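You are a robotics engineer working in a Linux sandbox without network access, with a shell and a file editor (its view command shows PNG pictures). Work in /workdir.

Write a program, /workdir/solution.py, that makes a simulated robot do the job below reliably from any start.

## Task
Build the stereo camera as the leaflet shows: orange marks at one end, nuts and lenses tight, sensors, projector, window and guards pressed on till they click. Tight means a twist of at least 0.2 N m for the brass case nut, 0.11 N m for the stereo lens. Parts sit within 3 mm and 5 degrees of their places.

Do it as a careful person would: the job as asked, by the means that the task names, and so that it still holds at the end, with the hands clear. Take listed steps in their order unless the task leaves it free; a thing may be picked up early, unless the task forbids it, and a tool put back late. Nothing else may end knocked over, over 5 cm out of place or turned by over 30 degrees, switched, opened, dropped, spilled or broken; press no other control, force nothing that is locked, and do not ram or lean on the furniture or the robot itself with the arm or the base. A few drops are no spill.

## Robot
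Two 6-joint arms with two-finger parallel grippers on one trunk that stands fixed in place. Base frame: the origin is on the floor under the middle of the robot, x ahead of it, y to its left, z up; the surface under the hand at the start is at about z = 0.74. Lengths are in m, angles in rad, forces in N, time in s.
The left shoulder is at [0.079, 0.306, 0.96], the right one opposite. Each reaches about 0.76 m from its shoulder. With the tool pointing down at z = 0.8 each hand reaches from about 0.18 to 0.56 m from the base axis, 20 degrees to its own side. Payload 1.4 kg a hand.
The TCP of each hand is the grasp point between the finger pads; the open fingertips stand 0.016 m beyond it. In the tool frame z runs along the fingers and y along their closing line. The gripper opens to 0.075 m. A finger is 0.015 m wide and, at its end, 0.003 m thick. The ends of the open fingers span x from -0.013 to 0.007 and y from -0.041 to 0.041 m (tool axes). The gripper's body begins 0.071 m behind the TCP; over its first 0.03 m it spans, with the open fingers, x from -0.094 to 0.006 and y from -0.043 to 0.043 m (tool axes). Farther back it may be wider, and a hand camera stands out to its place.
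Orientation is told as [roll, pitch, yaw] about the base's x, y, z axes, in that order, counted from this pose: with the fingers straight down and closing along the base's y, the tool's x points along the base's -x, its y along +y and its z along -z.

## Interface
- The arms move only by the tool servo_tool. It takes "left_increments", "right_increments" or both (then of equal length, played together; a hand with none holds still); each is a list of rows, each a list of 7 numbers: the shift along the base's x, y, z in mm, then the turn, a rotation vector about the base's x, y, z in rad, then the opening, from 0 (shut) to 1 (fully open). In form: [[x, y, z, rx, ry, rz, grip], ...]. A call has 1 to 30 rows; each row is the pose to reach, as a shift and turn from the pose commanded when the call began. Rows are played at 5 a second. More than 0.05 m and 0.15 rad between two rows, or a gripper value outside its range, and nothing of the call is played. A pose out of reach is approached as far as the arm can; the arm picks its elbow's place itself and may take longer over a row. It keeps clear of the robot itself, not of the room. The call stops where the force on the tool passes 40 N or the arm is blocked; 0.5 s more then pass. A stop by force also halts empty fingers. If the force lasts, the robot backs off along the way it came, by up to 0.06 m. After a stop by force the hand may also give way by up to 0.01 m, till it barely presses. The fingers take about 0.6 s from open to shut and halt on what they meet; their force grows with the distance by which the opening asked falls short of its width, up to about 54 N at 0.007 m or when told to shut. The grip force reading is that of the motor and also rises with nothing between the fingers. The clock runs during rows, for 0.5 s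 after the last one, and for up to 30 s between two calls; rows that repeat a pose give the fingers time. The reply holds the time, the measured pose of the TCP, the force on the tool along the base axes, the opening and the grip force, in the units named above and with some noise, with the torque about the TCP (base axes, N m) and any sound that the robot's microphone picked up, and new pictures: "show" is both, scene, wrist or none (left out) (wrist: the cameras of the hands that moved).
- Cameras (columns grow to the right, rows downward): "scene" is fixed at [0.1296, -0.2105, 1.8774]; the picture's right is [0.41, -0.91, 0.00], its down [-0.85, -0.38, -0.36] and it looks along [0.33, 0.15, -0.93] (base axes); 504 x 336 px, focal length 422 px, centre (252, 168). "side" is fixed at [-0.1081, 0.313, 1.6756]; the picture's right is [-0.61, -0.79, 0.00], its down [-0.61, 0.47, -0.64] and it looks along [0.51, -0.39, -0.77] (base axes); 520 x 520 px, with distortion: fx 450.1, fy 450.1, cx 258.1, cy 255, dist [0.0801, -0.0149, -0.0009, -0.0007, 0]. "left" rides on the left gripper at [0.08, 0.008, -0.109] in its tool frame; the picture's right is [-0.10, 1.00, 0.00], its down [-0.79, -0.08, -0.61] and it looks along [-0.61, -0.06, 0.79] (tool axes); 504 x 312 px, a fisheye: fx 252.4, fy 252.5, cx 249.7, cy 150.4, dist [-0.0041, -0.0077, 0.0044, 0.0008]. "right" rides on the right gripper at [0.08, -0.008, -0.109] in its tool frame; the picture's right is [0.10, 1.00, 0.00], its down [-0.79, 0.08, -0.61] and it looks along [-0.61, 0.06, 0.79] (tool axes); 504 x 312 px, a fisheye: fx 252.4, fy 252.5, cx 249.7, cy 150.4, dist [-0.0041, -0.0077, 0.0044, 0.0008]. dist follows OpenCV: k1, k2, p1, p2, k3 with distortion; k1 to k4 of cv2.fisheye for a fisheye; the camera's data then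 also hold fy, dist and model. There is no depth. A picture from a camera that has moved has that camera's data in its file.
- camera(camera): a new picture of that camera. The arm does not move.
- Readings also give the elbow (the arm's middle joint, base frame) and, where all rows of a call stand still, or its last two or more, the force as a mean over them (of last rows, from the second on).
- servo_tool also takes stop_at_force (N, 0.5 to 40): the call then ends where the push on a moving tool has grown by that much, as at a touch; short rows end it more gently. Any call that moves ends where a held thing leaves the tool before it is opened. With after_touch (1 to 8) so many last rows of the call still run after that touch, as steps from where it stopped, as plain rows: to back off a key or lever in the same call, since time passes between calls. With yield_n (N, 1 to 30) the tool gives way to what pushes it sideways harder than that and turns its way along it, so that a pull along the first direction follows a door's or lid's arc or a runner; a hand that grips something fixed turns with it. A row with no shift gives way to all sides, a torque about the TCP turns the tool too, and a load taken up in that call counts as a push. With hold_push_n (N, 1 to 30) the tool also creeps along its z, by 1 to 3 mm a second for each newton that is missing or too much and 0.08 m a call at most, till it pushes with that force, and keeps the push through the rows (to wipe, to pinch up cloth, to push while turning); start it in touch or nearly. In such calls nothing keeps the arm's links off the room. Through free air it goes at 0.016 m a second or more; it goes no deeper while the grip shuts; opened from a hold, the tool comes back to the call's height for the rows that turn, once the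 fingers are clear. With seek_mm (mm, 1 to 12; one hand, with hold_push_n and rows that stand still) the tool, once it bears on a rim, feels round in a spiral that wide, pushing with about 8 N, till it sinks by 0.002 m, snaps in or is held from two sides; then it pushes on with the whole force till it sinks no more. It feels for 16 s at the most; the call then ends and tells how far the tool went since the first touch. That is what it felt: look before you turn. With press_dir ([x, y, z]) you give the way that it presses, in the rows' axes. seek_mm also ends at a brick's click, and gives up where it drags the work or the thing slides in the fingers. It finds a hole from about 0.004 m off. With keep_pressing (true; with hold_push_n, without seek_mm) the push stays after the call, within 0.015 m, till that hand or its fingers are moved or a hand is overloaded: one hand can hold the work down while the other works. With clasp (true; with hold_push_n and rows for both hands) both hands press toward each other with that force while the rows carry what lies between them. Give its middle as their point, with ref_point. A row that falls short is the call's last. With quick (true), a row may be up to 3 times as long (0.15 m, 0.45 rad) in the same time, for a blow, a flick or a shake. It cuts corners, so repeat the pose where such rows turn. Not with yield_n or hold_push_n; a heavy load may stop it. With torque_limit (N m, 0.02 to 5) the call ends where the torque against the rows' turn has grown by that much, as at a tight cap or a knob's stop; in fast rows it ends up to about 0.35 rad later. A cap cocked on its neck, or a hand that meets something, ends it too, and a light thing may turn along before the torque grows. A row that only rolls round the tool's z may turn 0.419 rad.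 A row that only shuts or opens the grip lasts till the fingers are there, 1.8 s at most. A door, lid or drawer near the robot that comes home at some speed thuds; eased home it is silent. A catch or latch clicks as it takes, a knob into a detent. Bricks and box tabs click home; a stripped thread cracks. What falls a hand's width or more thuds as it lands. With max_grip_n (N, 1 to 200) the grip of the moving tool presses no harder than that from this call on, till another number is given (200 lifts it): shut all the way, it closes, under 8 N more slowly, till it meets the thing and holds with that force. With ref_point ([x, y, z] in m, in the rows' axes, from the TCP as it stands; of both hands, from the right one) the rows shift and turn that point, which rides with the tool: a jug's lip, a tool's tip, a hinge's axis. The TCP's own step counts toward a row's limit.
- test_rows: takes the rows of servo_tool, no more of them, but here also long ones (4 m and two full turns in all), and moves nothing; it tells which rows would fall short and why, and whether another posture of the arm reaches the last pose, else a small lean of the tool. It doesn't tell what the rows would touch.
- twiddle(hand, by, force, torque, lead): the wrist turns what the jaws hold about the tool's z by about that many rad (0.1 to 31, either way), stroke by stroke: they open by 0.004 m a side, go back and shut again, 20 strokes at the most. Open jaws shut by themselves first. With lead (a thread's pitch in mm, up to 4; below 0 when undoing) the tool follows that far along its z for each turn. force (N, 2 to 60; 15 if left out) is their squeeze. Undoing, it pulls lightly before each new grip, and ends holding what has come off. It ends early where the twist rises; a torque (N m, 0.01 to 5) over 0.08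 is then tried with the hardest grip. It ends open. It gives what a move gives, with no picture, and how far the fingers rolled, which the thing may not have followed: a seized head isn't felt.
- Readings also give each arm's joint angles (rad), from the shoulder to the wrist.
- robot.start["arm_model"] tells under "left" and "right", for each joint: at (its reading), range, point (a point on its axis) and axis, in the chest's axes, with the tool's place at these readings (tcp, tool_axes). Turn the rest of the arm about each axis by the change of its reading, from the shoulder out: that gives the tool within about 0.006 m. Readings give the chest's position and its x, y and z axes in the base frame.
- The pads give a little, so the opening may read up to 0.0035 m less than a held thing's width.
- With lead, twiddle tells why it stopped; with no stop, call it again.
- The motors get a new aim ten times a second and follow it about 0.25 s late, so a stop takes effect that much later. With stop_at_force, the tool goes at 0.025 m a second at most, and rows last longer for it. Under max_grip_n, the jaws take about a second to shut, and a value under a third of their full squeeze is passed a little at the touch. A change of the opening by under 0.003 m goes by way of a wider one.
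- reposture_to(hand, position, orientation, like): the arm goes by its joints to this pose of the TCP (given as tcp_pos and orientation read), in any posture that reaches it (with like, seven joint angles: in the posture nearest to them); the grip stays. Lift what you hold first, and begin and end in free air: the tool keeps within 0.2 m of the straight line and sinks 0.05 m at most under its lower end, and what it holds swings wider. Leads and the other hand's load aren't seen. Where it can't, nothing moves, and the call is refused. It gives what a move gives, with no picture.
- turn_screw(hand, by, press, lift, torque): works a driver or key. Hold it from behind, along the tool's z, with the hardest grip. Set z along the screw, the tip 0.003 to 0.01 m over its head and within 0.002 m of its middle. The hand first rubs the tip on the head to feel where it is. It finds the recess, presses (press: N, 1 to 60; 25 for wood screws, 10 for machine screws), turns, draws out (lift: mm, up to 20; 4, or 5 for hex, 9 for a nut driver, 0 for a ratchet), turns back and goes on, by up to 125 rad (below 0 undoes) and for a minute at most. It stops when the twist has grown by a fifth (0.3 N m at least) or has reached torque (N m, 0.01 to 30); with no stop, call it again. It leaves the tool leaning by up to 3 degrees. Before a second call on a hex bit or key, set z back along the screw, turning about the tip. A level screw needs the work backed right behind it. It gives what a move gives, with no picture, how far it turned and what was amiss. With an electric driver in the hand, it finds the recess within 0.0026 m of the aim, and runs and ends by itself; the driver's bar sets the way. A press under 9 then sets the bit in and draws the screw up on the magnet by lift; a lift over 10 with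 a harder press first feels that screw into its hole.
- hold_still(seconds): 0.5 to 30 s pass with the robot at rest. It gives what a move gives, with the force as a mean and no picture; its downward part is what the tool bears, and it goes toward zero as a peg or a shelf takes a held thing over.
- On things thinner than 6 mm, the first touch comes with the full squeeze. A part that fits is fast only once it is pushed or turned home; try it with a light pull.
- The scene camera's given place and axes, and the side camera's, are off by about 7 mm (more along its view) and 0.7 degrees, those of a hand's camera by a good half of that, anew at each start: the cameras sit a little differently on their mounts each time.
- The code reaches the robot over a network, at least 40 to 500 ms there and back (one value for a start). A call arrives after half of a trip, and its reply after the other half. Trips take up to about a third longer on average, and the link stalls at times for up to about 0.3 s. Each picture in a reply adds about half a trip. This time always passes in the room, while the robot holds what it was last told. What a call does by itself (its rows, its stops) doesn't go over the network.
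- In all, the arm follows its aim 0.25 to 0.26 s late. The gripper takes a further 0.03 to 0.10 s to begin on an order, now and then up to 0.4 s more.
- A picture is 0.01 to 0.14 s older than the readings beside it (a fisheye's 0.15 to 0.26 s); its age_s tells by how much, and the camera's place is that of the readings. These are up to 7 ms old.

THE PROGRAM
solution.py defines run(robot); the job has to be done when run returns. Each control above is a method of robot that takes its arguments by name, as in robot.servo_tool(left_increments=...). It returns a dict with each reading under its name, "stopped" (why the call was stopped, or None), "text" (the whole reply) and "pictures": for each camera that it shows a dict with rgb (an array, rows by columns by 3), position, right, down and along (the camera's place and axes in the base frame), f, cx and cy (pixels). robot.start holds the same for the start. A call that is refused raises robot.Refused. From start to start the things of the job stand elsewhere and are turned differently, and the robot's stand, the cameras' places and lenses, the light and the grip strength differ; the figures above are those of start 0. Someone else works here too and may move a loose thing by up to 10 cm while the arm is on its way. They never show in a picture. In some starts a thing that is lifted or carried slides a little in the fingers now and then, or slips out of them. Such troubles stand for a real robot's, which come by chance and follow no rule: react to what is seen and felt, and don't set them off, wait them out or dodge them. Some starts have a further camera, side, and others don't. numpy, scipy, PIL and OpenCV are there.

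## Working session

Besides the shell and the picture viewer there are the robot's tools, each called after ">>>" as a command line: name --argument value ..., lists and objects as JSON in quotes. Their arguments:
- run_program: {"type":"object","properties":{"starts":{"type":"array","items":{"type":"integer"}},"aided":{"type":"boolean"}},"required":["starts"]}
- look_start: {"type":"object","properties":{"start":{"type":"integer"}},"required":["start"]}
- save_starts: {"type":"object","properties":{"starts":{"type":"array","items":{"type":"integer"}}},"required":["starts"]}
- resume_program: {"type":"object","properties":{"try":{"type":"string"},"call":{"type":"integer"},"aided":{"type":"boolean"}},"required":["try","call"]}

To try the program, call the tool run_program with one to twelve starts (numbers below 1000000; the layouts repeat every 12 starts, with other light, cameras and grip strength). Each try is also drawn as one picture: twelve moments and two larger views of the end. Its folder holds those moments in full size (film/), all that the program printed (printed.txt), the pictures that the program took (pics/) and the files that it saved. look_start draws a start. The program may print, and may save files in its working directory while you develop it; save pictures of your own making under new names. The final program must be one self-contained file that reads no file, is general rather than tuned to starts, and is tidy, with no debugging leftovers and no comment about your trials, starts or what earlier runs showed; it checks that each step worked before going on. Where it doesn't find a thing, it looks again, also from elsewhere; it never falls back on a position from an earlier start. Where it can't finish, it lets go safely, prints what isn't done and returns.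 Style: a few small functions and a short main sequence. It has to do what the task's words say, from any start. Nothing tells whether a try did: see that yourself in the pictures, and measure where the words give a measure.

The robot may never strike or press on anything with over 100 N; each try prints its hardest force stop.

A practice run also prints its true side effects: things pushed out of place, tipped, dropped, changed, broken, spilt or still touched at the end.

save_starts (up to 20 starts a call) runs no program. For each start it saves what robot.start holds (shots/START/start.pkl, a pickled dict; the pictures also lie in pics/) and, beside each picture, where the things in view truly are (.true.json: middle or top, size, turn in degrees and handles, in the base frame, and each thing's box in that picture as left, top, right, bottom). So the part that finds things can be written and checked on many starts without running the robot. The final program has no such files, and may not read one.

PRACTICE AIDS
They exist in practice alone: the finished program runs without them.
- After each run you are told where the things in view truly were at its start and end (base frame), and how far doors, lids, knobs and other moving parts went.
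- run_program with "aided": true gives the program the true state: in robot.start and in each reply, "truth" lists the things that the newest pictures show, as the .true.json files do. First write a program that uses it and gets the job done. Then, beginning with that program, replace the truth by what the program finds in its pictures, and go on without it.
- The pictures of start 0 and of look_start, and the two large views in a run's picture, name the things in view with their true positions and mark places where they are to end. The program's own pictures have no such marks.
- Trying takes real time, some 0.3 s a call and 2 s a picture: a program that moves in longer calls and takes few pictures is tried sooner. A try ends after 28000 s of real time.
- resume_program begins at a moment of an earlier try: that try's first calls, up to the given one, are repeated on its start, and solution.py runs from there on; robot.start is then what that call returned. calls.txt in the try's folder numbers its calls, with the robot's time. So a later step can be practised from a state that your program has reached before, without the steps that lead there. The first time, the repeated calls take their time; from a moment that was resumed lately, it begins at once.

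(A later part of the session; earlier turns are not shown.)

```bash
cd /workdir; ls; ls dev dev/src runs; wc -l dev/src/*.py dev/*.py; cat runs/013_start1/printed.txt | head -250
```

```text
dev
pics
runs
shots
solution.py
start0
view
dev:
ba.py
ba2.py
core.py
dbg.py
e0.py
e1.py
e2.py
e3.py
e4.py
e5.py
fit.py
k0.py
kin.py
mk.sh
models.py
mont.py
src
sub.py
t1.py
t10.py
t11.py
t12.py
t13.py
t14.py
t15.py
t16.py
t2.py
t3.py
t4.py
t5.py
t6.py
t7.py
t8.py
t9.py
x1.py
x2.py
x3.py
x4.py
xlib.py

dev/src:
a_geometry.py
b_shapes.py
c_vision.py
d_belief.py
e_arm.py
f_plan.py
g_cell.py

runs:
002_start7
003_start0
005_start2
006_start26
007_start26
008_start7
009_start1
010_start1
010_start6
011_start1
012_start1
013_start1
   138 dev/src/a_geometry.py
   139 dev/src/b_shapes.py
   179 dev/src/c_vision.py
   180 dev/src/d_belief.py
   140 dev/src/e_arm.py
    96 dev/src/f_plan.py
    83 dev/src/g_cell.py
    26 dev/ba.py
    45 dev/ba2.py
    17 dev/core.py
    63 dev/dbg.py
    46 dev/e0.py
    15 dev/e1.py
    16 dev/e2.py
    64 dev/e3.py
    21 dev/e4.py
    78 dev/e5.py
   131 dev/fit.py
    17 dev/k0.py
    71 dev/kin.py
    43 dev/models.py
    13 dev/mont.py
     7 dev/sub.py
    18 dev/t1.py
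    38 dev/t10.py
    22 dev/t11.py
    12 dev/t12.py
     9 dev/t13.py
     6 dev/t14.py
     6 dev/t15.py
    13 dev/t16.py
    19 dev/t2.py
    12 dev/t3.py
    12 dev/t4.py
    37 dev/t5.py
    24 dev/t6.py
    29 dev/t7.py
    53 dev/t8.py
    17 dev/t9.py
    33 dev/x1.py
    23 dev/x2.py
    38 dev/x3.py
    20 dev/x4.py
    46 dev/xlib.py
  2115 total
['plate', 'shell', 'board', 'guard', 'guard', 'lens', 'lens', 'projector', 'window', 'sensor', 'sensor', 'nut', 'nut', 'spacer', 'spacer']
cal True
cal True
left {'plate': np.True_}
left {'plate': np.True_, 'board': np.True_}
right {'plate': np.True_}
right {'plate': np.True_}
== board left 0.87 -0.03 [-0. 29.]
 at True True True [ 0.1  0.6  1.6 -0.3 -6.5  7.4]
 lifted True in hand [ 0.3 -0.4  1.8  3.7  0.4  8.6] B[-255.3 112.1 39.9 y0.4 t0.9] T[-255 113 38 y0 t1] #14 lag[  3.8   0.1   9.    1.7 -20.3   0.9] F[-0.4 -0.6 -2. ] Mz-0.01 w15.1 g52
 over True B[-3.0 0.9 69.7 y-0.1 t0.8] T[-3 1 69 y0 t0] #15 lag[  0.9  -2.3   3.3  -6.8 -15.1   1.2] F[ 1.1 -0.1 -0.6] Mz-0.03 w15.1 g52
 peck [2.3, 1.2, 0.5] 3.3 -> -1.6 True B[0.4 -0.7 58.4 y0.3 t0.2] T[0 -1 57 y0 t1] #19 lag[ -9.8   2.5 -10.4  16.5  39.5  -4.5] F[0.7 0.4 0.1] Mz0.01 w15.1 g52
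 peck [1.3, 1.3, 0.7] 1.9 -> -7.0 True B[0.0 -1.0 53.0 y0.2 t0.5] T[0 -1 53 y0 t0] #24 lag[-6.6  3.3 -5.3 10.5 28.4 -8.4] F[0.2 0.  0.4] Mz0.04 w15.1 g52
   surprise board 28 [-0.1 -0.3 -0.1 11.2  0.8 -1.3]
 press 2 B[0.4 -0.5 17.2 y0.3 t0.1] True B[0.2 -1.0 17.1 y0.3 t0.5] T[0 -1 17 y0 t1] #26 lag[-5.8  1.8 -6.7  9.7 23.7 -8.4] F[ 0.1 -0.7  1.9] Mz0.05 w15.1 g52
 left True B[-0.2 -0.8 17.4 y-0.0 t0.8] T[-1 -1 17 y0 t0]
== sensor left 0.86 0.0 [-0.  22.8]
 at True True True [-0.7  0.  -0.4  3.3  4.2 -2.1]
 lifted True in hand [-0.1  0.5 -0.3  0.7  2.5 -2.9] B[-148.5 -124.3 40.3 y-52.7 t0.6] T[-149 -124 40 y-53 t1] #36 lag[  2.9  -1.1   4.8  -0.7 -13.1   0.3] F[ 0.2  0.3 -1.3] Mz0.00 w27.1 g52
   surprise nut 21 [-2.8 -0.2  0.1 -0.1 -0.   0. ]
 over True B[-64.5 -0.4 51.2 y0.1 t0.4] T[-65 0 50 y0 t0] #37 lag[ 0.4 -1.6 -0.8  5.  -3.7  2.7] F[-3.1  0.3 -0.6] Mz-0.04 w27.1 g52
 peck [1.9, 0.4] 5.6 -> -0.4 True B[-61.8 -2.1 24.2 y0.2 t0.7] T[-62 -2 23 y0 t0] #40 lag[ -9.3   2.7 -11.1  13.7  40.2  -0.7] F[0.5 0.1 2.4] Mz-0.03 w27.1 g53
 peck [2.0, 1.5, 1.1, 1.1, 0.7, 0.7, 0.6] 1.4 -> -0.3 True B[-63.2 -0.7 24.4 y0.4 t0.2] T[-63 0 23 y0 t1] #50 lag[ -8.9   4.7 -11.1  14.7  39.4  -0.1] F[ 0.4 -1.6  1.7] Mz0.04 w27.1 g52
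 peck [2.0, 1.9, 2.2, 1.1, 0.5] 2.1 -> -1.8 True B[-62.3 -1.9 22.8 y0.2 t0.6] T[-62 -1 22 y0 t1] #57 lag[-8.6  1.8 -9.4  7.8 36.5 -4.1] F[ 1.2 -0.2  2.2] Mz-0.02 w27.1 g52
 peck [1.3, 0.8, 0.4] 0.0 -> -3.6 True B[-62.5 -1.9 21.0 y0.3 t0.3] T[-63 -1 20 y0 t1] #62 lag[-8.9  2.3 -7.8 10.1 37.7 -0.6] F[-0.4 -0.8  1.4] Mz-0.02 w27.1 g52
   # 63 None heard: snap
 press 5 B[-62.3 -1.7 20.2 y0.3 t0.4] True B[-62.4 -1.6 20.0 y0.3 t0.4] T[-62 -1 19 y0 t1] #63 lag[-16.4   5.2 -16.9  21.8  64.7  -1.9] F[-1.9  0.2  4. ] Mz-0.03 w27.1 g52
 left True B[-62.3 -1.7 20.1 y0.1 t0.7] T[-62 -1 19 y0 t0]
== sensor left 0.85 0.0 [ 0.3 21.8]
 at True True True [ 0.8  0.  -0.5 -1.8  1.9 -1.7]
 lifted True in hand [-0.9  0.1 -0.1  0.1 -0.4 -2.3] B[-340.6 -120.7 41.1 y-32.2 t0.6] T[-339 -120 41 y-32 t1] #73 lag[  4.    1.4   4.    4.6 -12.1  -1.2] F[ 0.2 -0.4 -2. ] Mz-0.02 w27.1 g52
 over True B[58.4 1.2 52.8 y-89.1 t0.2] T[58 1 52 y-89 t0] #74 lag[-0.9 -1.4 -3.7  2.5  3.1 -7.5] F[ 2.1 -1.5  0.9] Mz0.02 w27.1 g52
 peck [2.6, 1.4, 0.9, 1.5, 1.4, 1.9, 0.6] 1.8 -> -0.6 True B[62.5 -1.3 23.5 y-89.8 t0.4] T[62 -2 23 y-90 t1] #83 lag[ -8.5   3.  -12.6  17.7  35.3  -2.6] F[-3.6  2.6  0.6] Mz-0.02 w27.1 g52
 peck [0.9, 0.4] -0.6 -> -4.0 True B[61.8 -1.0 20.1 y-89.7 t0.2] T[62 -1 20 y-90 t0] #87 lag[-8.1  5.2 -9.3 19.7 37.5 -1.2] F[ 1.7 -1.8  2.2] Mz-0.05 w27.1 g52
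   # 88 None heard: snap
 press 5 B[62.4 -0.9 19.4 y-89.7 t0.2] True B[62.1 -0.8 19.3 y-89.7 t0.2] T[62 -1 19 y-90 t1] #88 lag[-14.7   8.7 -20.1  32.9  64.   -4.6] F[-0.7 -0.1  4.5] Mz-0.05 w27.1 g52
 left True B[61.7 -0.5 19.2 y-89.8 t0.2] T[61 -1 19 y-90 t0]
== projector left 0.86 0.0 [-69.9  14.8]
 at True True True [ 0.2 -0.9  0.9  1.7 -4.  -1.9]
 lifted True in hand [ 0.  -0.2  1.5 -1.8  3.4  0.2] B[-387.8 -12.2 40.6 y23.0 t0.9] T[-387 -12 40 y23 t1] #98 lag[  2.3  -0.2   4.8   5.9 -12.9  -0.6] F[-1.2 -0.5 -1.4] Mz0.01 w27.8 g52
 over True B[-0.9 -2.2 54.5 y-76.7 t0.3] T[-4 -2 54 y-77 t0] #99 lag[ 0.9 -1.7 -4.  -5.7  4.  -6.5] F[-0.5  0.8 -0.1] Mz0.03 w27.8 g52
 peck [2.6, 2.3, 1.3, 1.0, 0.8, 0.5] 3.5 -> -0.4 True B[-0.1 -0.6 23.8 y-77.6 t0.3] T[-1 -1 24 y-78 t0] #106 lag[ -7.    0.7 -10.3  13.   31.5   0.4] F[-2.   1.   2.7] Mz0.03 w27.8 g52
  sweep [-0.2 -0.   0.4] B[0.2 -0.5 24.2 y-69.1 t0.6] T[-1 -1 24 y-69 t1]
  sweep [-0.3  0.3  0. ] B[-0.0 0.2 24.6 y-60.7 t0.1] T[-1 0 24 y-61 t0]
  sweep [-0.9  0.1 -0.4] B[-0.3 -0.5 24.9 y-51.9 t0.2] T[-1 -1 24 y-52 t0]
  sweep [-0.2 -0.1 -0.7] B[-0.4 -0.7 24.7 y-43.2 t0.3] T[-1 -1 24 y-43 t0]
  sweep [-0.  -0.3 -0.5] B[-0.5 -1.1 24.7 y-34.6 t0.5] T[-1 -1 24 y-35 t0]
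  sweep [ 0.4 -0.4 -0.5] B[0.1 -1.7 24.8 y-25.8 t0.7] T[-1 -2 24 y-26 t0]
  sweep [ 1.   0.2 -0.6] B[1.1 -1.5 24.7 y-17.6 t0.5] T[0 -2 24 y-18 t0]
  sweep [ 0.8  1.2 -0.5] B[1.5 -1.0 24.8 y-9.2 t0.6] T[1 -1 24 y-9 t0]
  sweep [ 0.3  1.5 -0.6] B[-0.2 -1.0 23.0 y-0.7 t0.4] T[-1 -1 22 y-1 t1]
  sweep [ 0.3 -0.1  1.2] B[-0.1 -0.4 20.8 y5.6 t0.6] T[-1 0 20 y6 t1]
 press 5 B[-0.6 -0.3 20.7 y6.0 t0.5] True B[-0.2 -0.5 20.7 y5.9 t0.5] T[-1 0 20 y6 t1] #117 lag[-13.1   5.4 -17.7  19.6  52.6  46.4] F[0.7 0.9 2.6] Mz-0.44 w27.8 g52
 press 8 B[-0.6 0.2 20.5 y5.9 t0.5] True B[-0.3 -0.2 20.2 y5.9 t0.5] T[-1 0 20 y6 t1] #118 lag[-22.1   8.9 -27.9  34.7  87.7  46.2] F[ 3.3 -0.9  4.3] Mz-0.46 w27.8 g52
   # 119 None heard: snap
 press 12 B[-0.5 -0.4 18.9 y6.1 t0.6] True B[-0.2 -0.3 19.0 y6.1 t0.6] T[-1 0 19 y6 t0] #119 lag[-33.3  14.9 -40.4  56.2 128.8  43. ] F[-1.3  1.5  9.5] Mz-0.42 w27.8 g52
 left True B[-0.0 -0.2 18.4 y6.3 t0.2] T[-1 0 19 y6 t0]
== spacer left 0.89 0.0 [-10.  22.]
   surprise nut 21 [ 1.5  1.4  0.1  0.   0.2 -0.1]
 at True True True [1.2 0.5 1.6 4.8 0.5 1.9]
 lifted True in hand [1.6 1.4 2.4 6.8 0.3 1.8] B[-278.7 -115.2 41.1 y57.0 t0.8] T[-279 -115 41 y57 t1] #129 lag[  2.5   0.7   4.1   0.8 -15.    1.1] F[ 0.  -0.5 -1.6] Mz0.00 w12.9 g52
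 over True B[-120.5 -1.9 75.0 y40.5 t0.2] T[-121 -2 75 y40 t0] #130 lag[ 2.3 -3.2 -1.9 -3.5  1.8 -4.6] F[-3.3 -0.1 -0.4] Mz-0.02 w12.9 g51
 peck [2.1, 1.5, 1.7, 2.0, 1.3, 1.2, 1.6] 3.6 -> -1.7 True B[-116.1 -1.3 58.3 y39.9 t0.2] T[-116 -1 58 y40 t0] #139 lag[-8.6  2.5 -9.3  8.1 45.2  0.8] F[2.1 0.2 0.9] Mz0.01 w12.9 g51
 peck [0.5] 1.8 -> -3.7 True B[-115.9 -1.0 56.3 y40.1 t0.3] T[-116 -1 56 y40 t0] #142 lag[-8.2  2.5 -7.5  7.4 37.3  0.4] F[-0.4  0.2  1. ] Mz-0.02 w12.9 g52
 press 2 B[-115.9 -0.4 18.5 y40.0 t0.1] None B[-115.8 -0.4 18.6 y40.0 t0.1] T[-117 -1 19 y40 t0] #144 lag[-6.   1.1 -5.7  6.6 27.4  0.3] F[-0.4 -1.4  2.2] Mz0.04 w12.9 g52
 left True B[-116.2 -1.2 18.4 y40.0 t0.1] T[-117 -1 19 y40 t0]
== spacer left 0.89 0.0 [-40.  29.]
 at True True True [ 2.1 -0.5  1.2  0.9 -3.8 -2. ]
 lifted True in hand [ 2.3 -1.6  1.7 -2.6 -5.2 -3.3] B[-294.9 41.3 42.0 y125.0 t0.6] T[-295 41 42 y125 t1] #154 lag[  0.5   0.2   3.5   1.9 -13.2   1.8] F[-0.2 -0.8 -0.5] Mz0.01 w12.8 g52
 over True B[113.0 2.5 73.5 y80.3 t0.4] T[111 1 74 y80 t0] #155 lag[-0.2 -1.3 -0.5  1.5  1.9 -7.4] F[-3.2  1.4 -0.4] Mz-0.01 w12.8 g52
 peck [2.2, 0.9, 0.7, 0.6, 0.4] 4.2 -> -0.7 False B[116.0 -2.9 59.3 y79.6 t0.5] T[114 -4 60 y80 t0] #161 lag[ -9.1   5.2 -15.4  30.6  46.5  -1.1] F[-0.5 -0.7  1.5] Mz0.00 w12.8 g52
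 peck [2.1, 1.7, 1.3, 2.4, 2.4, 2.3, 1.8] 5.7 -> -0.7 False B[113.7 -1.9 59.3 y80.0 t0.7] T[111 -3 60 y80 t1] #171 lag[ -7.4   6.5 -15.3  27.   37.1  -0.6] F[0.3 0.  1.6] Mz0.02 w12.8 g52
 peck [1.1, 1.1, 0.8, 0.8, 1.0, 0.4] 1.4 -> -0.7 False B[115.1 -0.2 59.3 y79.9 t0.1] T[113 -1 60 y80 t0] #179 lag[ -9.4   6.1 -15.3  29.2  45.2   0.1] F[-1.   0.1  2.2] Mz-0.03 w12.8 g52
 peck [0.8, 0.8, 0.8, 0.9, 0.5] 3.4 -> -0.7 False B[114.5 -1.7 59.3 y79.9 t0.4] T[112 -3 60 y80 t0] #186 lag[ -9.5   3.9 -15.3  25.6  40.9  -1.1] F[-0.5  1.1  3.4] Mz0.03 w12.8 g52
 peck [1.1, 1.1, 1.2, 1.3, 0.5] 2.6 -> -0.7 False B[115.7 0.1 59.3 y80.0 t0.1] T[113 -1 60 y80 t0] #193 lag[ -9.5   6.9 -15.6  30.4  43.4   0.3] F[ 2.3 -2.1  4.8] Mz-0.01 w12.8 g52
 peck [0.6, 0.5] 2.8 -> -0.9 False B[115.8 0.4 59.1 y79.9 t0.2] T[114 -1 60 y80 t0] #197 lag[-10.6   6.3 -15.3  34.   46.8  -2.8] F[ 0.6 -1.4  2.1] Mz0.03 w12.8 g52
 press 2 B[116.8 0.2 17.8 y79.7 t0.3] None B[116.9 0.3 18.2 y79.7 t0.4] T[115 -1 19 y80 t1] #198 lag[-7.   4.8 -8.4 24.2 24.3  3.2] F[ 1.9 -1.5  1.1] Mz0.06 w12.8 g52
 left True B[116.9 0.4 18.0 y79.7 t0.4] T[115 0 19 y80 t0]
== shell right 0.65 0.03 [90. 43.]
 at True True True [-0.  -0.   0.2  1.9 -1.2  5.5]
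 lifted True in hand [ -0.2  -1.4   0.9 -10.1   8.9  11.2] B[346.0 136.4 32.0 y-95.8 t0.9] T[346 136 29 y264 t1] #209 lag[ 17.9   0.3  31.5   3.7 -95.9  -5.1] F[ 0.9  0.  -4.8] Mz0.00 w55.8 g52
 over True B[2.9 0.3 71.5 y-0.4 t0.5] T[4 1 66 y-1 t1] #210 lag[  6.1   9.8  18.3  49.8 -36.5  19.5] F[-3.2 -1.4 -3.7] Mz-0.02 w55.8 g52
 peck [3.2, 3.5, 1.0, 1.1, 1.2, 0.9] 0.9 -> -13.7 True B[4.1 -6.2 46.3 y-0.0 t1.7] T[5 -4 39 y0 t2] #217 lag[  3.8   5.6  10.1  21.5 -15.1   4.1] F[ 1.9  0.9 -1.4] Mz-0.02 w55.8 g52
   surprise shell 84 [ 0.2  1.2 -1.  -0.3 -4.1 -9.6]
 press 2 B[-1.0 -0.6 16.6 y0.1 t0.3] True B[1.2 1.4 15.0 y-0.3 t0.3] T[-1 0 14 y0 t0] #219 lag[ 2.6  1.4  2.1  8.9 -9.6  1.8] F[-2.  -0.6 -0.4] Mz0.00 w55.8 g52
 left True B[1.1 -0.5 13.1 y-0.1 t0.3] T[0 -1 14 y0 t0]
== nut left 0.88 0.0 [-10.  22.]
 at True True True [ 0.7  0.1  0.4  0.9 -1.2  1.6]
 lifted True in hand [ 0.2  0.4  0.3 -0.6 -1.   4. ] B[-257.3 -66.6 40.1 y6.8 t0.8] T[-257 -67 40 y7 t1] #230 lag[  0.5  -1.5   5.1   0.7 -15.   -0.9] F[ 1.8  0.7 -1.3] Mz-0.01 w22.9 g52
 over True B[-120.0 0.2 74.6 y-9.3 t0.1] T[-121 -1 74 y-9 t0] #231 lag[ 0.8 -2.9  1.1 -1.2 -1.4 -3.6] F[-1.5  0.5 -0.6] Mz0.02 w22.9 g52
 peck [3.2, 0.7, 0.9, 1.0, 1.0, 0.7, 0.7] 3.4 -> -4.5 True B[-115.6 -0.1 55.5 y-10.1 t0.3] T[-117 -1 55 y-10 t0] #240 lag[-9.6  1.  -7.2  5.6 38.5  0.4] F[-0.6  0.3  0.7] Mz0.01 w22.9 g52
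 press 3 B[-115.5 0.9 49.6 y-10.0 t0.1] True B[-115.7 0.8 49.6 y-10.0 t0.1] T[-116 -1 50 y-10 t0] #241 lag[-10.8   2.8 -12.2   9.1  39.4   2. ] F[ 2.2 -0.6  4.5] Mz0.01 w22.9 g52
 range [-60.  60.]
 turn 40 True B[-115.0 0.3 49.9 y-49.3 t0.3] T[-116 -1 50 y-49 t0] tq 0.36 fr 0.34 #243 lag[ -8.4   2.8 -10.   10.3  38.9 -11.6] F[-1.1 -0.4  1.8] Mz0.02 w22.9 g52
 turn 60 True B[-114.8 -0.2 49.7 y-69.7 t0.4] T[-116 -1 50 y-69 t0] tq 0.56 fr 0.46 #244 lag[-7.3  2.4 -9.3  8.5 37.3 -5.3] F[-2.  -1.3  2.4] Mz0.06 w22.9 g52
 back True B[-116.0 -0.6 50.7 y-69.4 t0.5] T[-116 -1 50 y-69 t0] tq -0.33 fr 0.45
 turn 100 True B[-115.8 -0.2 50.4 y-108.1 t0.8] T[-116 0 50 y252 t0] tq 0.52 fr 0.23 #249 lag[-12.4   1.6 -13.1   7.6  41.5 -22.3] F[ 1.2 -0.3  4.3] Mz0.07 w22.3 g52
 turn 140 True B[-115.7 0.2 50.1 y-149.1 t0.5] T[-116 0 50 y211 t0] tq 0.18 fr 0.21 #250 lag[-11.7   2.9 -13.3  10.4  51.4 -10. ] F[-1.4  0.6  1.4] Mz0.07 w22.3 g52
 turn 180 True B[-115.4 -0.1 49.7 y170.9 t0.5] T[-116 0 49 y171 t0] tq 0.41 fr 0.46 #251 lag[ -8.7   4.2 -12.4  16.7  41.4  -5.8] F[-2.3 -0.3  2.8] Mz0.07 w22.3 g52
 back True B[-116.6 -0.0 49.9 y170.9 t0.0] T[-116 0 49 y171 t0] tq -0.36 fr 0.44
 turn 220 True B[-115.9 0.8 49.8 y131.4 t0.8] T[-116 0 49 y132 t0] tq 0.20 fr 0.24 #256 lag[-13.6   1.1 -13.2   2.9  55.5 -12.8] F[ 3.3 -1.   3.2] Mz0.07 w22.4 g52
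 turn 260 True B[-115.4 1.1 49.3 y90.6 t0.6] T[-116 0 49 y91 t0] tq 0.12 fr 0.21 #257 lag[-13.2   3.3 -12.2   9.4  56.5  -5.1] F[-0.3  0.   3.9] Mz0.03 w22.4 g52
 turn 300 True B[-114.9 0.3 49.2 y50.8 t0.3] T[-116 0 49 y51 t0] tq 0.27 fr 0.46 #258 lag[ -9.2   5.2 -11.8  20.4  41.3  -3.4] F[-2.6  0.1  2.8] Mz0.07 w22.4 g52
 back True B[-116.2 -0.2 49.9 y50.5 t0.4] T[-116 0 49 y51 t0] tq -0.29 fr 0.45
 turn 340 True B[-116.0 0.4 49.6 y11.0 t0.9] T[-116 0 49 y12 t0] tq 0.36 fr 0.23 #263 lag[-12.7   1.  -12.1   5.2  43.9 -14.7] F[-0.9  0.5  2.9] Mz0.11 w22.9 g52
 turn 380 True B[-116.1 0.4 49.4 y-29.7 t0.6] T[-116 0 49 y-29 t0] tq 0.17 fr 0.22 #264 lag[-12.2   2.3 -12.4  13.6  55.1  -7. ] F[-1.3 -1.5  2.3] Mz0.06 w22.9 g52
 turn 420 True B[-115.5 0.2 49.2 y-70.0 t0.7] T[-116 0 49 y-69 t0] tq 0.38 fr 0.48 #265 lag[ -8.6   4.3 -11.1  21.5  41.8   1.4] F[-3.1 -0.8  2.9] Mz0.02 w22.9 g52
 back True B[-116.6 0.2 49.3 y-70.0 t0.3] T[-116 0 49 y-69 t0] tq 0.02 fr 0.44
 turn 460 True B[-116.0 0.7 49.1 y-109.2 t0.6] T[-116 0 49 y251 t0] tq 0.31 fr 0.23 #270 lag[-13.4   1.1 -12.7   6.9  51.3 -19.4] F[ 2.2 -0.6  2.8] Mz0.07 w22.7 g52
 turn 500 True B[-115.5 1.0 48.7 y-150.4 t0.4] T[-116 0 49 y210 t0] tq -0.02 fr 0.22 #271 lag[-13.5   3.  -12.9  13.7  53.   -4. ] F[-1.5 -0.1  2.9] Mz0.03 w22.7 g52
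 turn 540 True B[-114.7 0.3 48.5 y169.7 t0.4] T[-116 0 48 y170 t0] tq 0.11 fr 0.47 #272 lag[ -9.2   5.9 -11.9  23.6  38.8  -3. ] F[-3.9 -0.1  3.1] Mz0.08 w22.7 g52
 back True B[-116.1 0.1 49.3 y168.6 t0.4] T[-116 0 48 y170 t0] tq -0.72 fr 0.45
 turn 580 True B[-116.1 0.4 48.8 y129.3 t0.6] T[-116 0 48 y131 t0] tq 0.26 fr 0.23 #277 lag[-11.8   0.7 -12.1   6.4  44.9 -16.9] F[ 1.2 -1.   4. ] Mz0.04 w22.5 g52
 turn 620 True B[-115.9 0.6 48.7 y88.8 t0.5] T[-116 0 48 y90 t0] tq 0.14 fr 0.21 #278 lag[-11.5   2.6 -12.6   8.3  50.   -7.4] F[-1.   0.9  2.8] Mz0.02 w22.5 g52
 turn 660 True B[-115.7 0.2 48.7 y49.1 t0.5] T[-116 0 48 y51 t0] tq 0.74 fr 0.47 #279 lag[ -8.3   3.6 -11.5  17.8  42.6  -9.4] F[-0.9 -0.3  2.4] Mz0.08 w22.5 g52
 back True B[-116.2 0.0 48.8 y48.1 t0.4] T[-116 0 48 y51 t0] tq 0.12 fr 0.45
 turn 700 True B[-115.6 0.9 48.5 y8.7 t0.8] T[-116 1 48 y11 t0] tq 0.40 fr 0.24 #284 lag[-12.9   1.5 -12.4   4.3  46.3 -16.8] F[ 2.1 -0.2  3.3] Mz0.05 w22.8 g52
 turn 740 True B[-115.4 1.1 48.3 y-31.8 t0.5] T[-116 0 48 y-29 t0] tq 0.20 fr 0.21 #285 lag[-12.3   3.  -12.8  13.3  55.   -8.9] F[-0.7  1.4  3. ] Mz0.09 w22.8 g52
 turn 780 True B[-114.9 0.6 47.9 y-71.9 t0.4] T[-116 0 48 y-70 t0] tq 0.25 fr 0.47 #286 lag[ -9.    4.2 -11.5  21.1  39.9  -3.9] F[-4.  -0.6  3.5] Mz0.06 w22.8 g51
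 back True B[-115.8 0.1 48.9 y-72.1 t0.2] T[-116 0 48 y-70 t0] tq -0.10 fr 0.45
 turn 820 True B[-115.5 0.5 48.6 y-111.5 t0.5] T[-116 1 48 y251 t0] tq 0.25 fr 0.23 #291 lag[-12.3   2.  -12.9   6.1  48.2 -11.4] F[ 2.2 -1.1  3.6] Mz0.09 w22.0 g52
 turn 860 True B[-115.6 0.7 48.2 y-151.8 t0.3] T[-116 1 48 y211 t0] tq 0.08 fr 0.22 #292 lag[-12.1   2.6 -13.   11.3  49.6  -8.3] F[-1.2  0.7  2.6] Mz0.09 w22.0 g52
 turn 900 True B[-115.2 0.5 48.2 y168.4 t0.3] T[-116 0 47 y171 t0] tq 0.32 fr 0.46 #293 lag[ -8.9   4.5 -12.7  17.2  40.   -7.8] F[-0.9 -0.2  3. ] Mz0.07 w22.0 g52
 back True B[-115.7 0.2 48.5 y168.5 t0.4] T[-116 0 47 y171 t0] tq -0.17 fr 0.45
 turn 940 True B[-115.8 0.3 48.1 y128.6 t0.5] T[-116 0 47 y131 t0] tq 0.15 fr 0.23 #298 lag[-12.6   1.  -13.3   6.4  50.4 -10.8] F[ 3.  -1.3  4.3] Mz0.05 w22.3 g53
 turn 980 True B[-115.7 0.8 47.8 y88.2 t0.4] T[-116 0 47 y91 t0] tq 0.10 fr 0.22 #299 lag[-12.4   2.6 -13.5  14.5  53.7  -5.9] F[-2.1  0.9  4.3] Mz0.05 w22.3 g52
 turn 1020 True B[-115.0 0.5 47.6 y48.5 t0.4] T[-116 0 47 y51 t0] tq 0.22 fr 0.48 #300 lag[ -8.8   4.8 -12.8  23.5  38.3  -5.4] F[-2.4  0.2  2.1] Mz0.04 w22.3 g52
 back True B[-116.0 0.4 47.9 y48.5 t0.4] T[-116 0 47 y51 t0] tq -0.30 fr 0.45
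 turn 1060 True B[-115.6 0.3 47.8 y9.1 t0.5] T[-116 0 47 y12 t0] tq 0.21 fr 0.23 #305 lag[-12.9   1.9 -12.1   6.3  52.6 -14.1] F[ 1.9 -0.6  3.3] Mz0.03 w22.8 g52
 turn 1100 True B[-115.7 0.5 47.6 y-31.7 t0.5] T[-116 0 47 y-29 t0] tq 0.15 fr 0.22 #306 lag[-12.7   2.5 -12.1  14.1  56.6  -5.2] F[ 0.8 -0.7  1.9] Mz0.05 w22.8 g52
 turn 1140 True B[-114.9 0.4 47.1 y-71.2 t0.4] T[-116 0 47 y-68 t0] tq 0.33 fr 0.47 #307 lag[ -8.7   5.3 -10.8  23.3  38.   -7.1] F[-2.3 -0.3  2.9] Mz0.01 w22.8 g52
 back True B[-115.7 -0.1 47.9 y-71.1 t0.5] T[-116 0 47 y-68 t0] tq -0.24 fr 0.44
 turn 1180 True B[-115.7 0.3 47.4 y-110.9 t0.1] T[-116 0 47 y252 t0] tq 0.10 fr 0.22 #312 lag[-13.1   0.8 -11.9   8.2  52.1 -10.9] F[3.3 0.  3.9] Mz0.08 w22.3 g52
 turn 1220 True B[-115.7 0.2 47.3 y-151.3 t0.3] T[-116 0 47 y211 t0] tq 0.18 fr 0.22 #313 lag[-12.2   3.1 -12.3  13.4  55.4  -5.2] F[-1.4 -0.1  2.7] Mz0.07 w22.5 g52
 turn 1260 True B[-115.2 0.0 47.0 y168.9 t0.4] T[-116 0 46 y171 t0] tq 0.62 fr 0.46 #314 lag[ -8.5   5.1 -10.9  20.9  42.   -6.3] F[-2.  -0.2  1.5] Mz0.02 w22.5 g52
 back True B[-115.7 -0.1 47.4 y168.8 t0.6] T[-116 0 46 y171 t0] tq -0.29 fr 0.43
 turn 1300 True B[-115.8 0.2 46.9 y129.1 t0.8] T[-116 0 46 y132 t0] tq 0.20 fr 0.23 #319 lag[-13.5   1.2 -13.7   7.   52.1 -11.3] F[ 1.9 -0.6  3.5] Mz0.05 w22.5 g52
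 turn 1340 True B[-115.7 0.3 46.9 y88.6 t0.7] T[-116 0 46 y91 t0] tq 0.15 fr 0.22 #320 lag[-12.7   3.3 -14.1  16.6  56.   -7. ] F[-0.8 -0.3  2.7] Mz0.11 w22.5 g52
 turn 1380 True B[-114.9 0.2 46.4 y48.5 t0.6] T[-116 0 46 y51 t0] tq 0.20 fr 0.47 #321 lag[ -9.    5.6 -12.7  25.6  39.8  -2.2] F[-2.1 -1.4  2.4] Mz0.04 w22.5 g52
 back True B[-115.7 -0.4 47.4 y47.9 t0.2] T[-116 0 46 y51 t0] tq -0.15 fr 0.46
 turn 1420 True B[-115.3 -0.2 47.2 y8.6 t0.4] T[-115 0 46 y12 t0] tq 0.41 fr 0.23 #326 lag[-12.    2.1 -13.2   6.9  43.1 -16.4] F[ 0.8 -0.5  4.9] Mz0.09 w22.8 g52
 turn 1460 True B[-115.8 -0.0 47.0 y-32.0 t0.4] T[-115 0 46 y-29 t0] tq 0.16 fr 0.22 #327 lag[-11.7   2.8 -13.7  13.3  52.8  -6.7] F[-1.8 -0.4  2.9] Mz0.07 w22.8 g52
 turn 1500 True B[-115.4 0.2 46.6 y-71.8 t0.2] T[-115 0 46 y-69 t0] tq 0.26 fr 0.46 #328 lag[ -8.4   4.5 -12.3  16.8  37.6  -6.2] F[-1.2 -0.4  2.1] Mz0.04 w22.8 g52
 back True B[-115.4 -0.3 47.0 y-71.7 t0.4] T[-115 0 46 y-69 t0] tq -0.34 fr 0.45
 turn 1540 True B[-115.6 -0.2 46.6 y-111.4 t0.7] T[-116 0 46 y252 t0] tq 0.14 fr 0.23 #333 lag[-12.1   1.1 -12.7   7.3  49.8 -13.1] F[ 1.9 -0.4  5. ] Mz0.07 w22.4 g52
 turn 1547 True B[-115.7 0.1 46.5 y-118.2 t0.6] T[-116 0 46 y245 t0] tq 0.20 fr 0.19 #334 lag[-12.2   2.  -13.2   5.7  51.6 -15.1] F[1.  0.2 3.5] Mz0.07 w22.4 g52
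 turn 1554 True B[-115.9 0.2 46.3 y-125.3 t0.6] T[-116 0 46 y238 t0] tq 0.13 fr 0.14 #335 lag[-12.2   2.2 -13.2   8.7  50.4 -10.8] F[-0.4  0.1  3.1] Mz0.06 w22.4 g52
 turn 1561 True B[-115.8 0.3 46.3 y-131.9 t0.8] T[-116 0 46 y231 t0] tq 0.20 fr 0.09 #336 lag[-12.3   2.6 -13.4   7.2  47.8 -14.9] F[ 0.7 -0.1  3.7] Mz0.08 w22.4 g52
 turn 1568 True B[-115.7 0.3 46.3 y-139.2 t0.6] T[-115 0 46 y224 t0] tq 0.12 fr 0.13 #337 lag[-12.3   3.  -13.4   9.9  51.   -9.5] F[1.  0.  4.4] Mz0.05 w22.4 g52
 turn 1574 True B[-115.7 0.4 46.5 y-146.1 t0.5] T[-115 0 46 y217 t0] tq 0.15 fr 0.18 #338 lag[-11.9   3.3 -13.6  13.5  54.2  -6.5] F[ 2.2 -0.5  3.1] Mz0.06 w22.4 g52
 turn 1581 True B[-115.5 0.3 46.3 y-153.0 t0.5] T[-116 0 46 y210 t0] tq 0.20 fr 0.22 #339 lag[-11.2   3.9 -13.   14.9  51.7  -6.1] F[-1.6  0.3  2.9] Mz0.07 w22.4 g52
 turn 1588 True B[-115.4 0.5 46.2 y-159.4 t0.7] T[-115 0 46 y203 t0] tq 0.43 fr 0.26 #340 lag[-10.9   4.2 -12.8  15.9  53.7 -11. ] F[-1.6 -0.3  1.9] Mz0.06 w22.4 g52
 turn 1595 True B[-115.5 0.3 46.0 y-166.9 t0.6] T[-116 0 45 y196 t0] tq 0.10 fr 0.31 #341 lag[-10.7   4.4 -12.9  14.9  46.4  -1.7] F[-3.  -1.2  2.9] Mz0.06 w22.4 g52
 turn 1602 True B[-115.2 0.4 46.0 y-173.5 t0.7] T[-116 0 45 y189 t0] tq 0.38 fr 0.35 #342 lag[-10.    4.8 -13.   14.3  46.9  -7.8] F[-2.3 -0.4  3.1] Mz0.03 w22.4 g52
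 turn 1609 True B[-115.0 0.4 45.8 y179.3 t0.5] T[-116 0 45 y182 t0] tq 0.14 fr 0.40 #343 lag[ -9.8   4.9 -12.7  16.5  43.   -1.6] F[-1.8 -1.2  3.6] Mz0.03 w22.2 g52
 turn 1616 True B[-114.8 0.5 45.7 y172.6 t0.5] T[-116 0 45 y175 t0] tq 0.34 fr 0.43 #344 lag[ -8.8   5.5 -12.7  18.9  41.6  -3.1] F[-3.5 -0.1  3.7] Mz0.06 w22.2 g52
 turn 1620 True B[-114.8 0.3 45.8 y168.5 t0.6] T[-116 0 45 y171 t0] tq 0.66 fr 0.46 #345 lag[ -8.5   5.2 -12.7  18.5  42.9  -7.7] F[-2.3 -0.3  2.9] Mz0.06 w22.2 g52
 back True B[-115.8 0.1 46.0 y167.0 t0.3] T[-116 0 45 y171 t0] tq -0.18 fr 0.43
 left True B[-116.3 0.7 45.3 y167.4 t0.6] T[-115 0 45 y171 t0]
```

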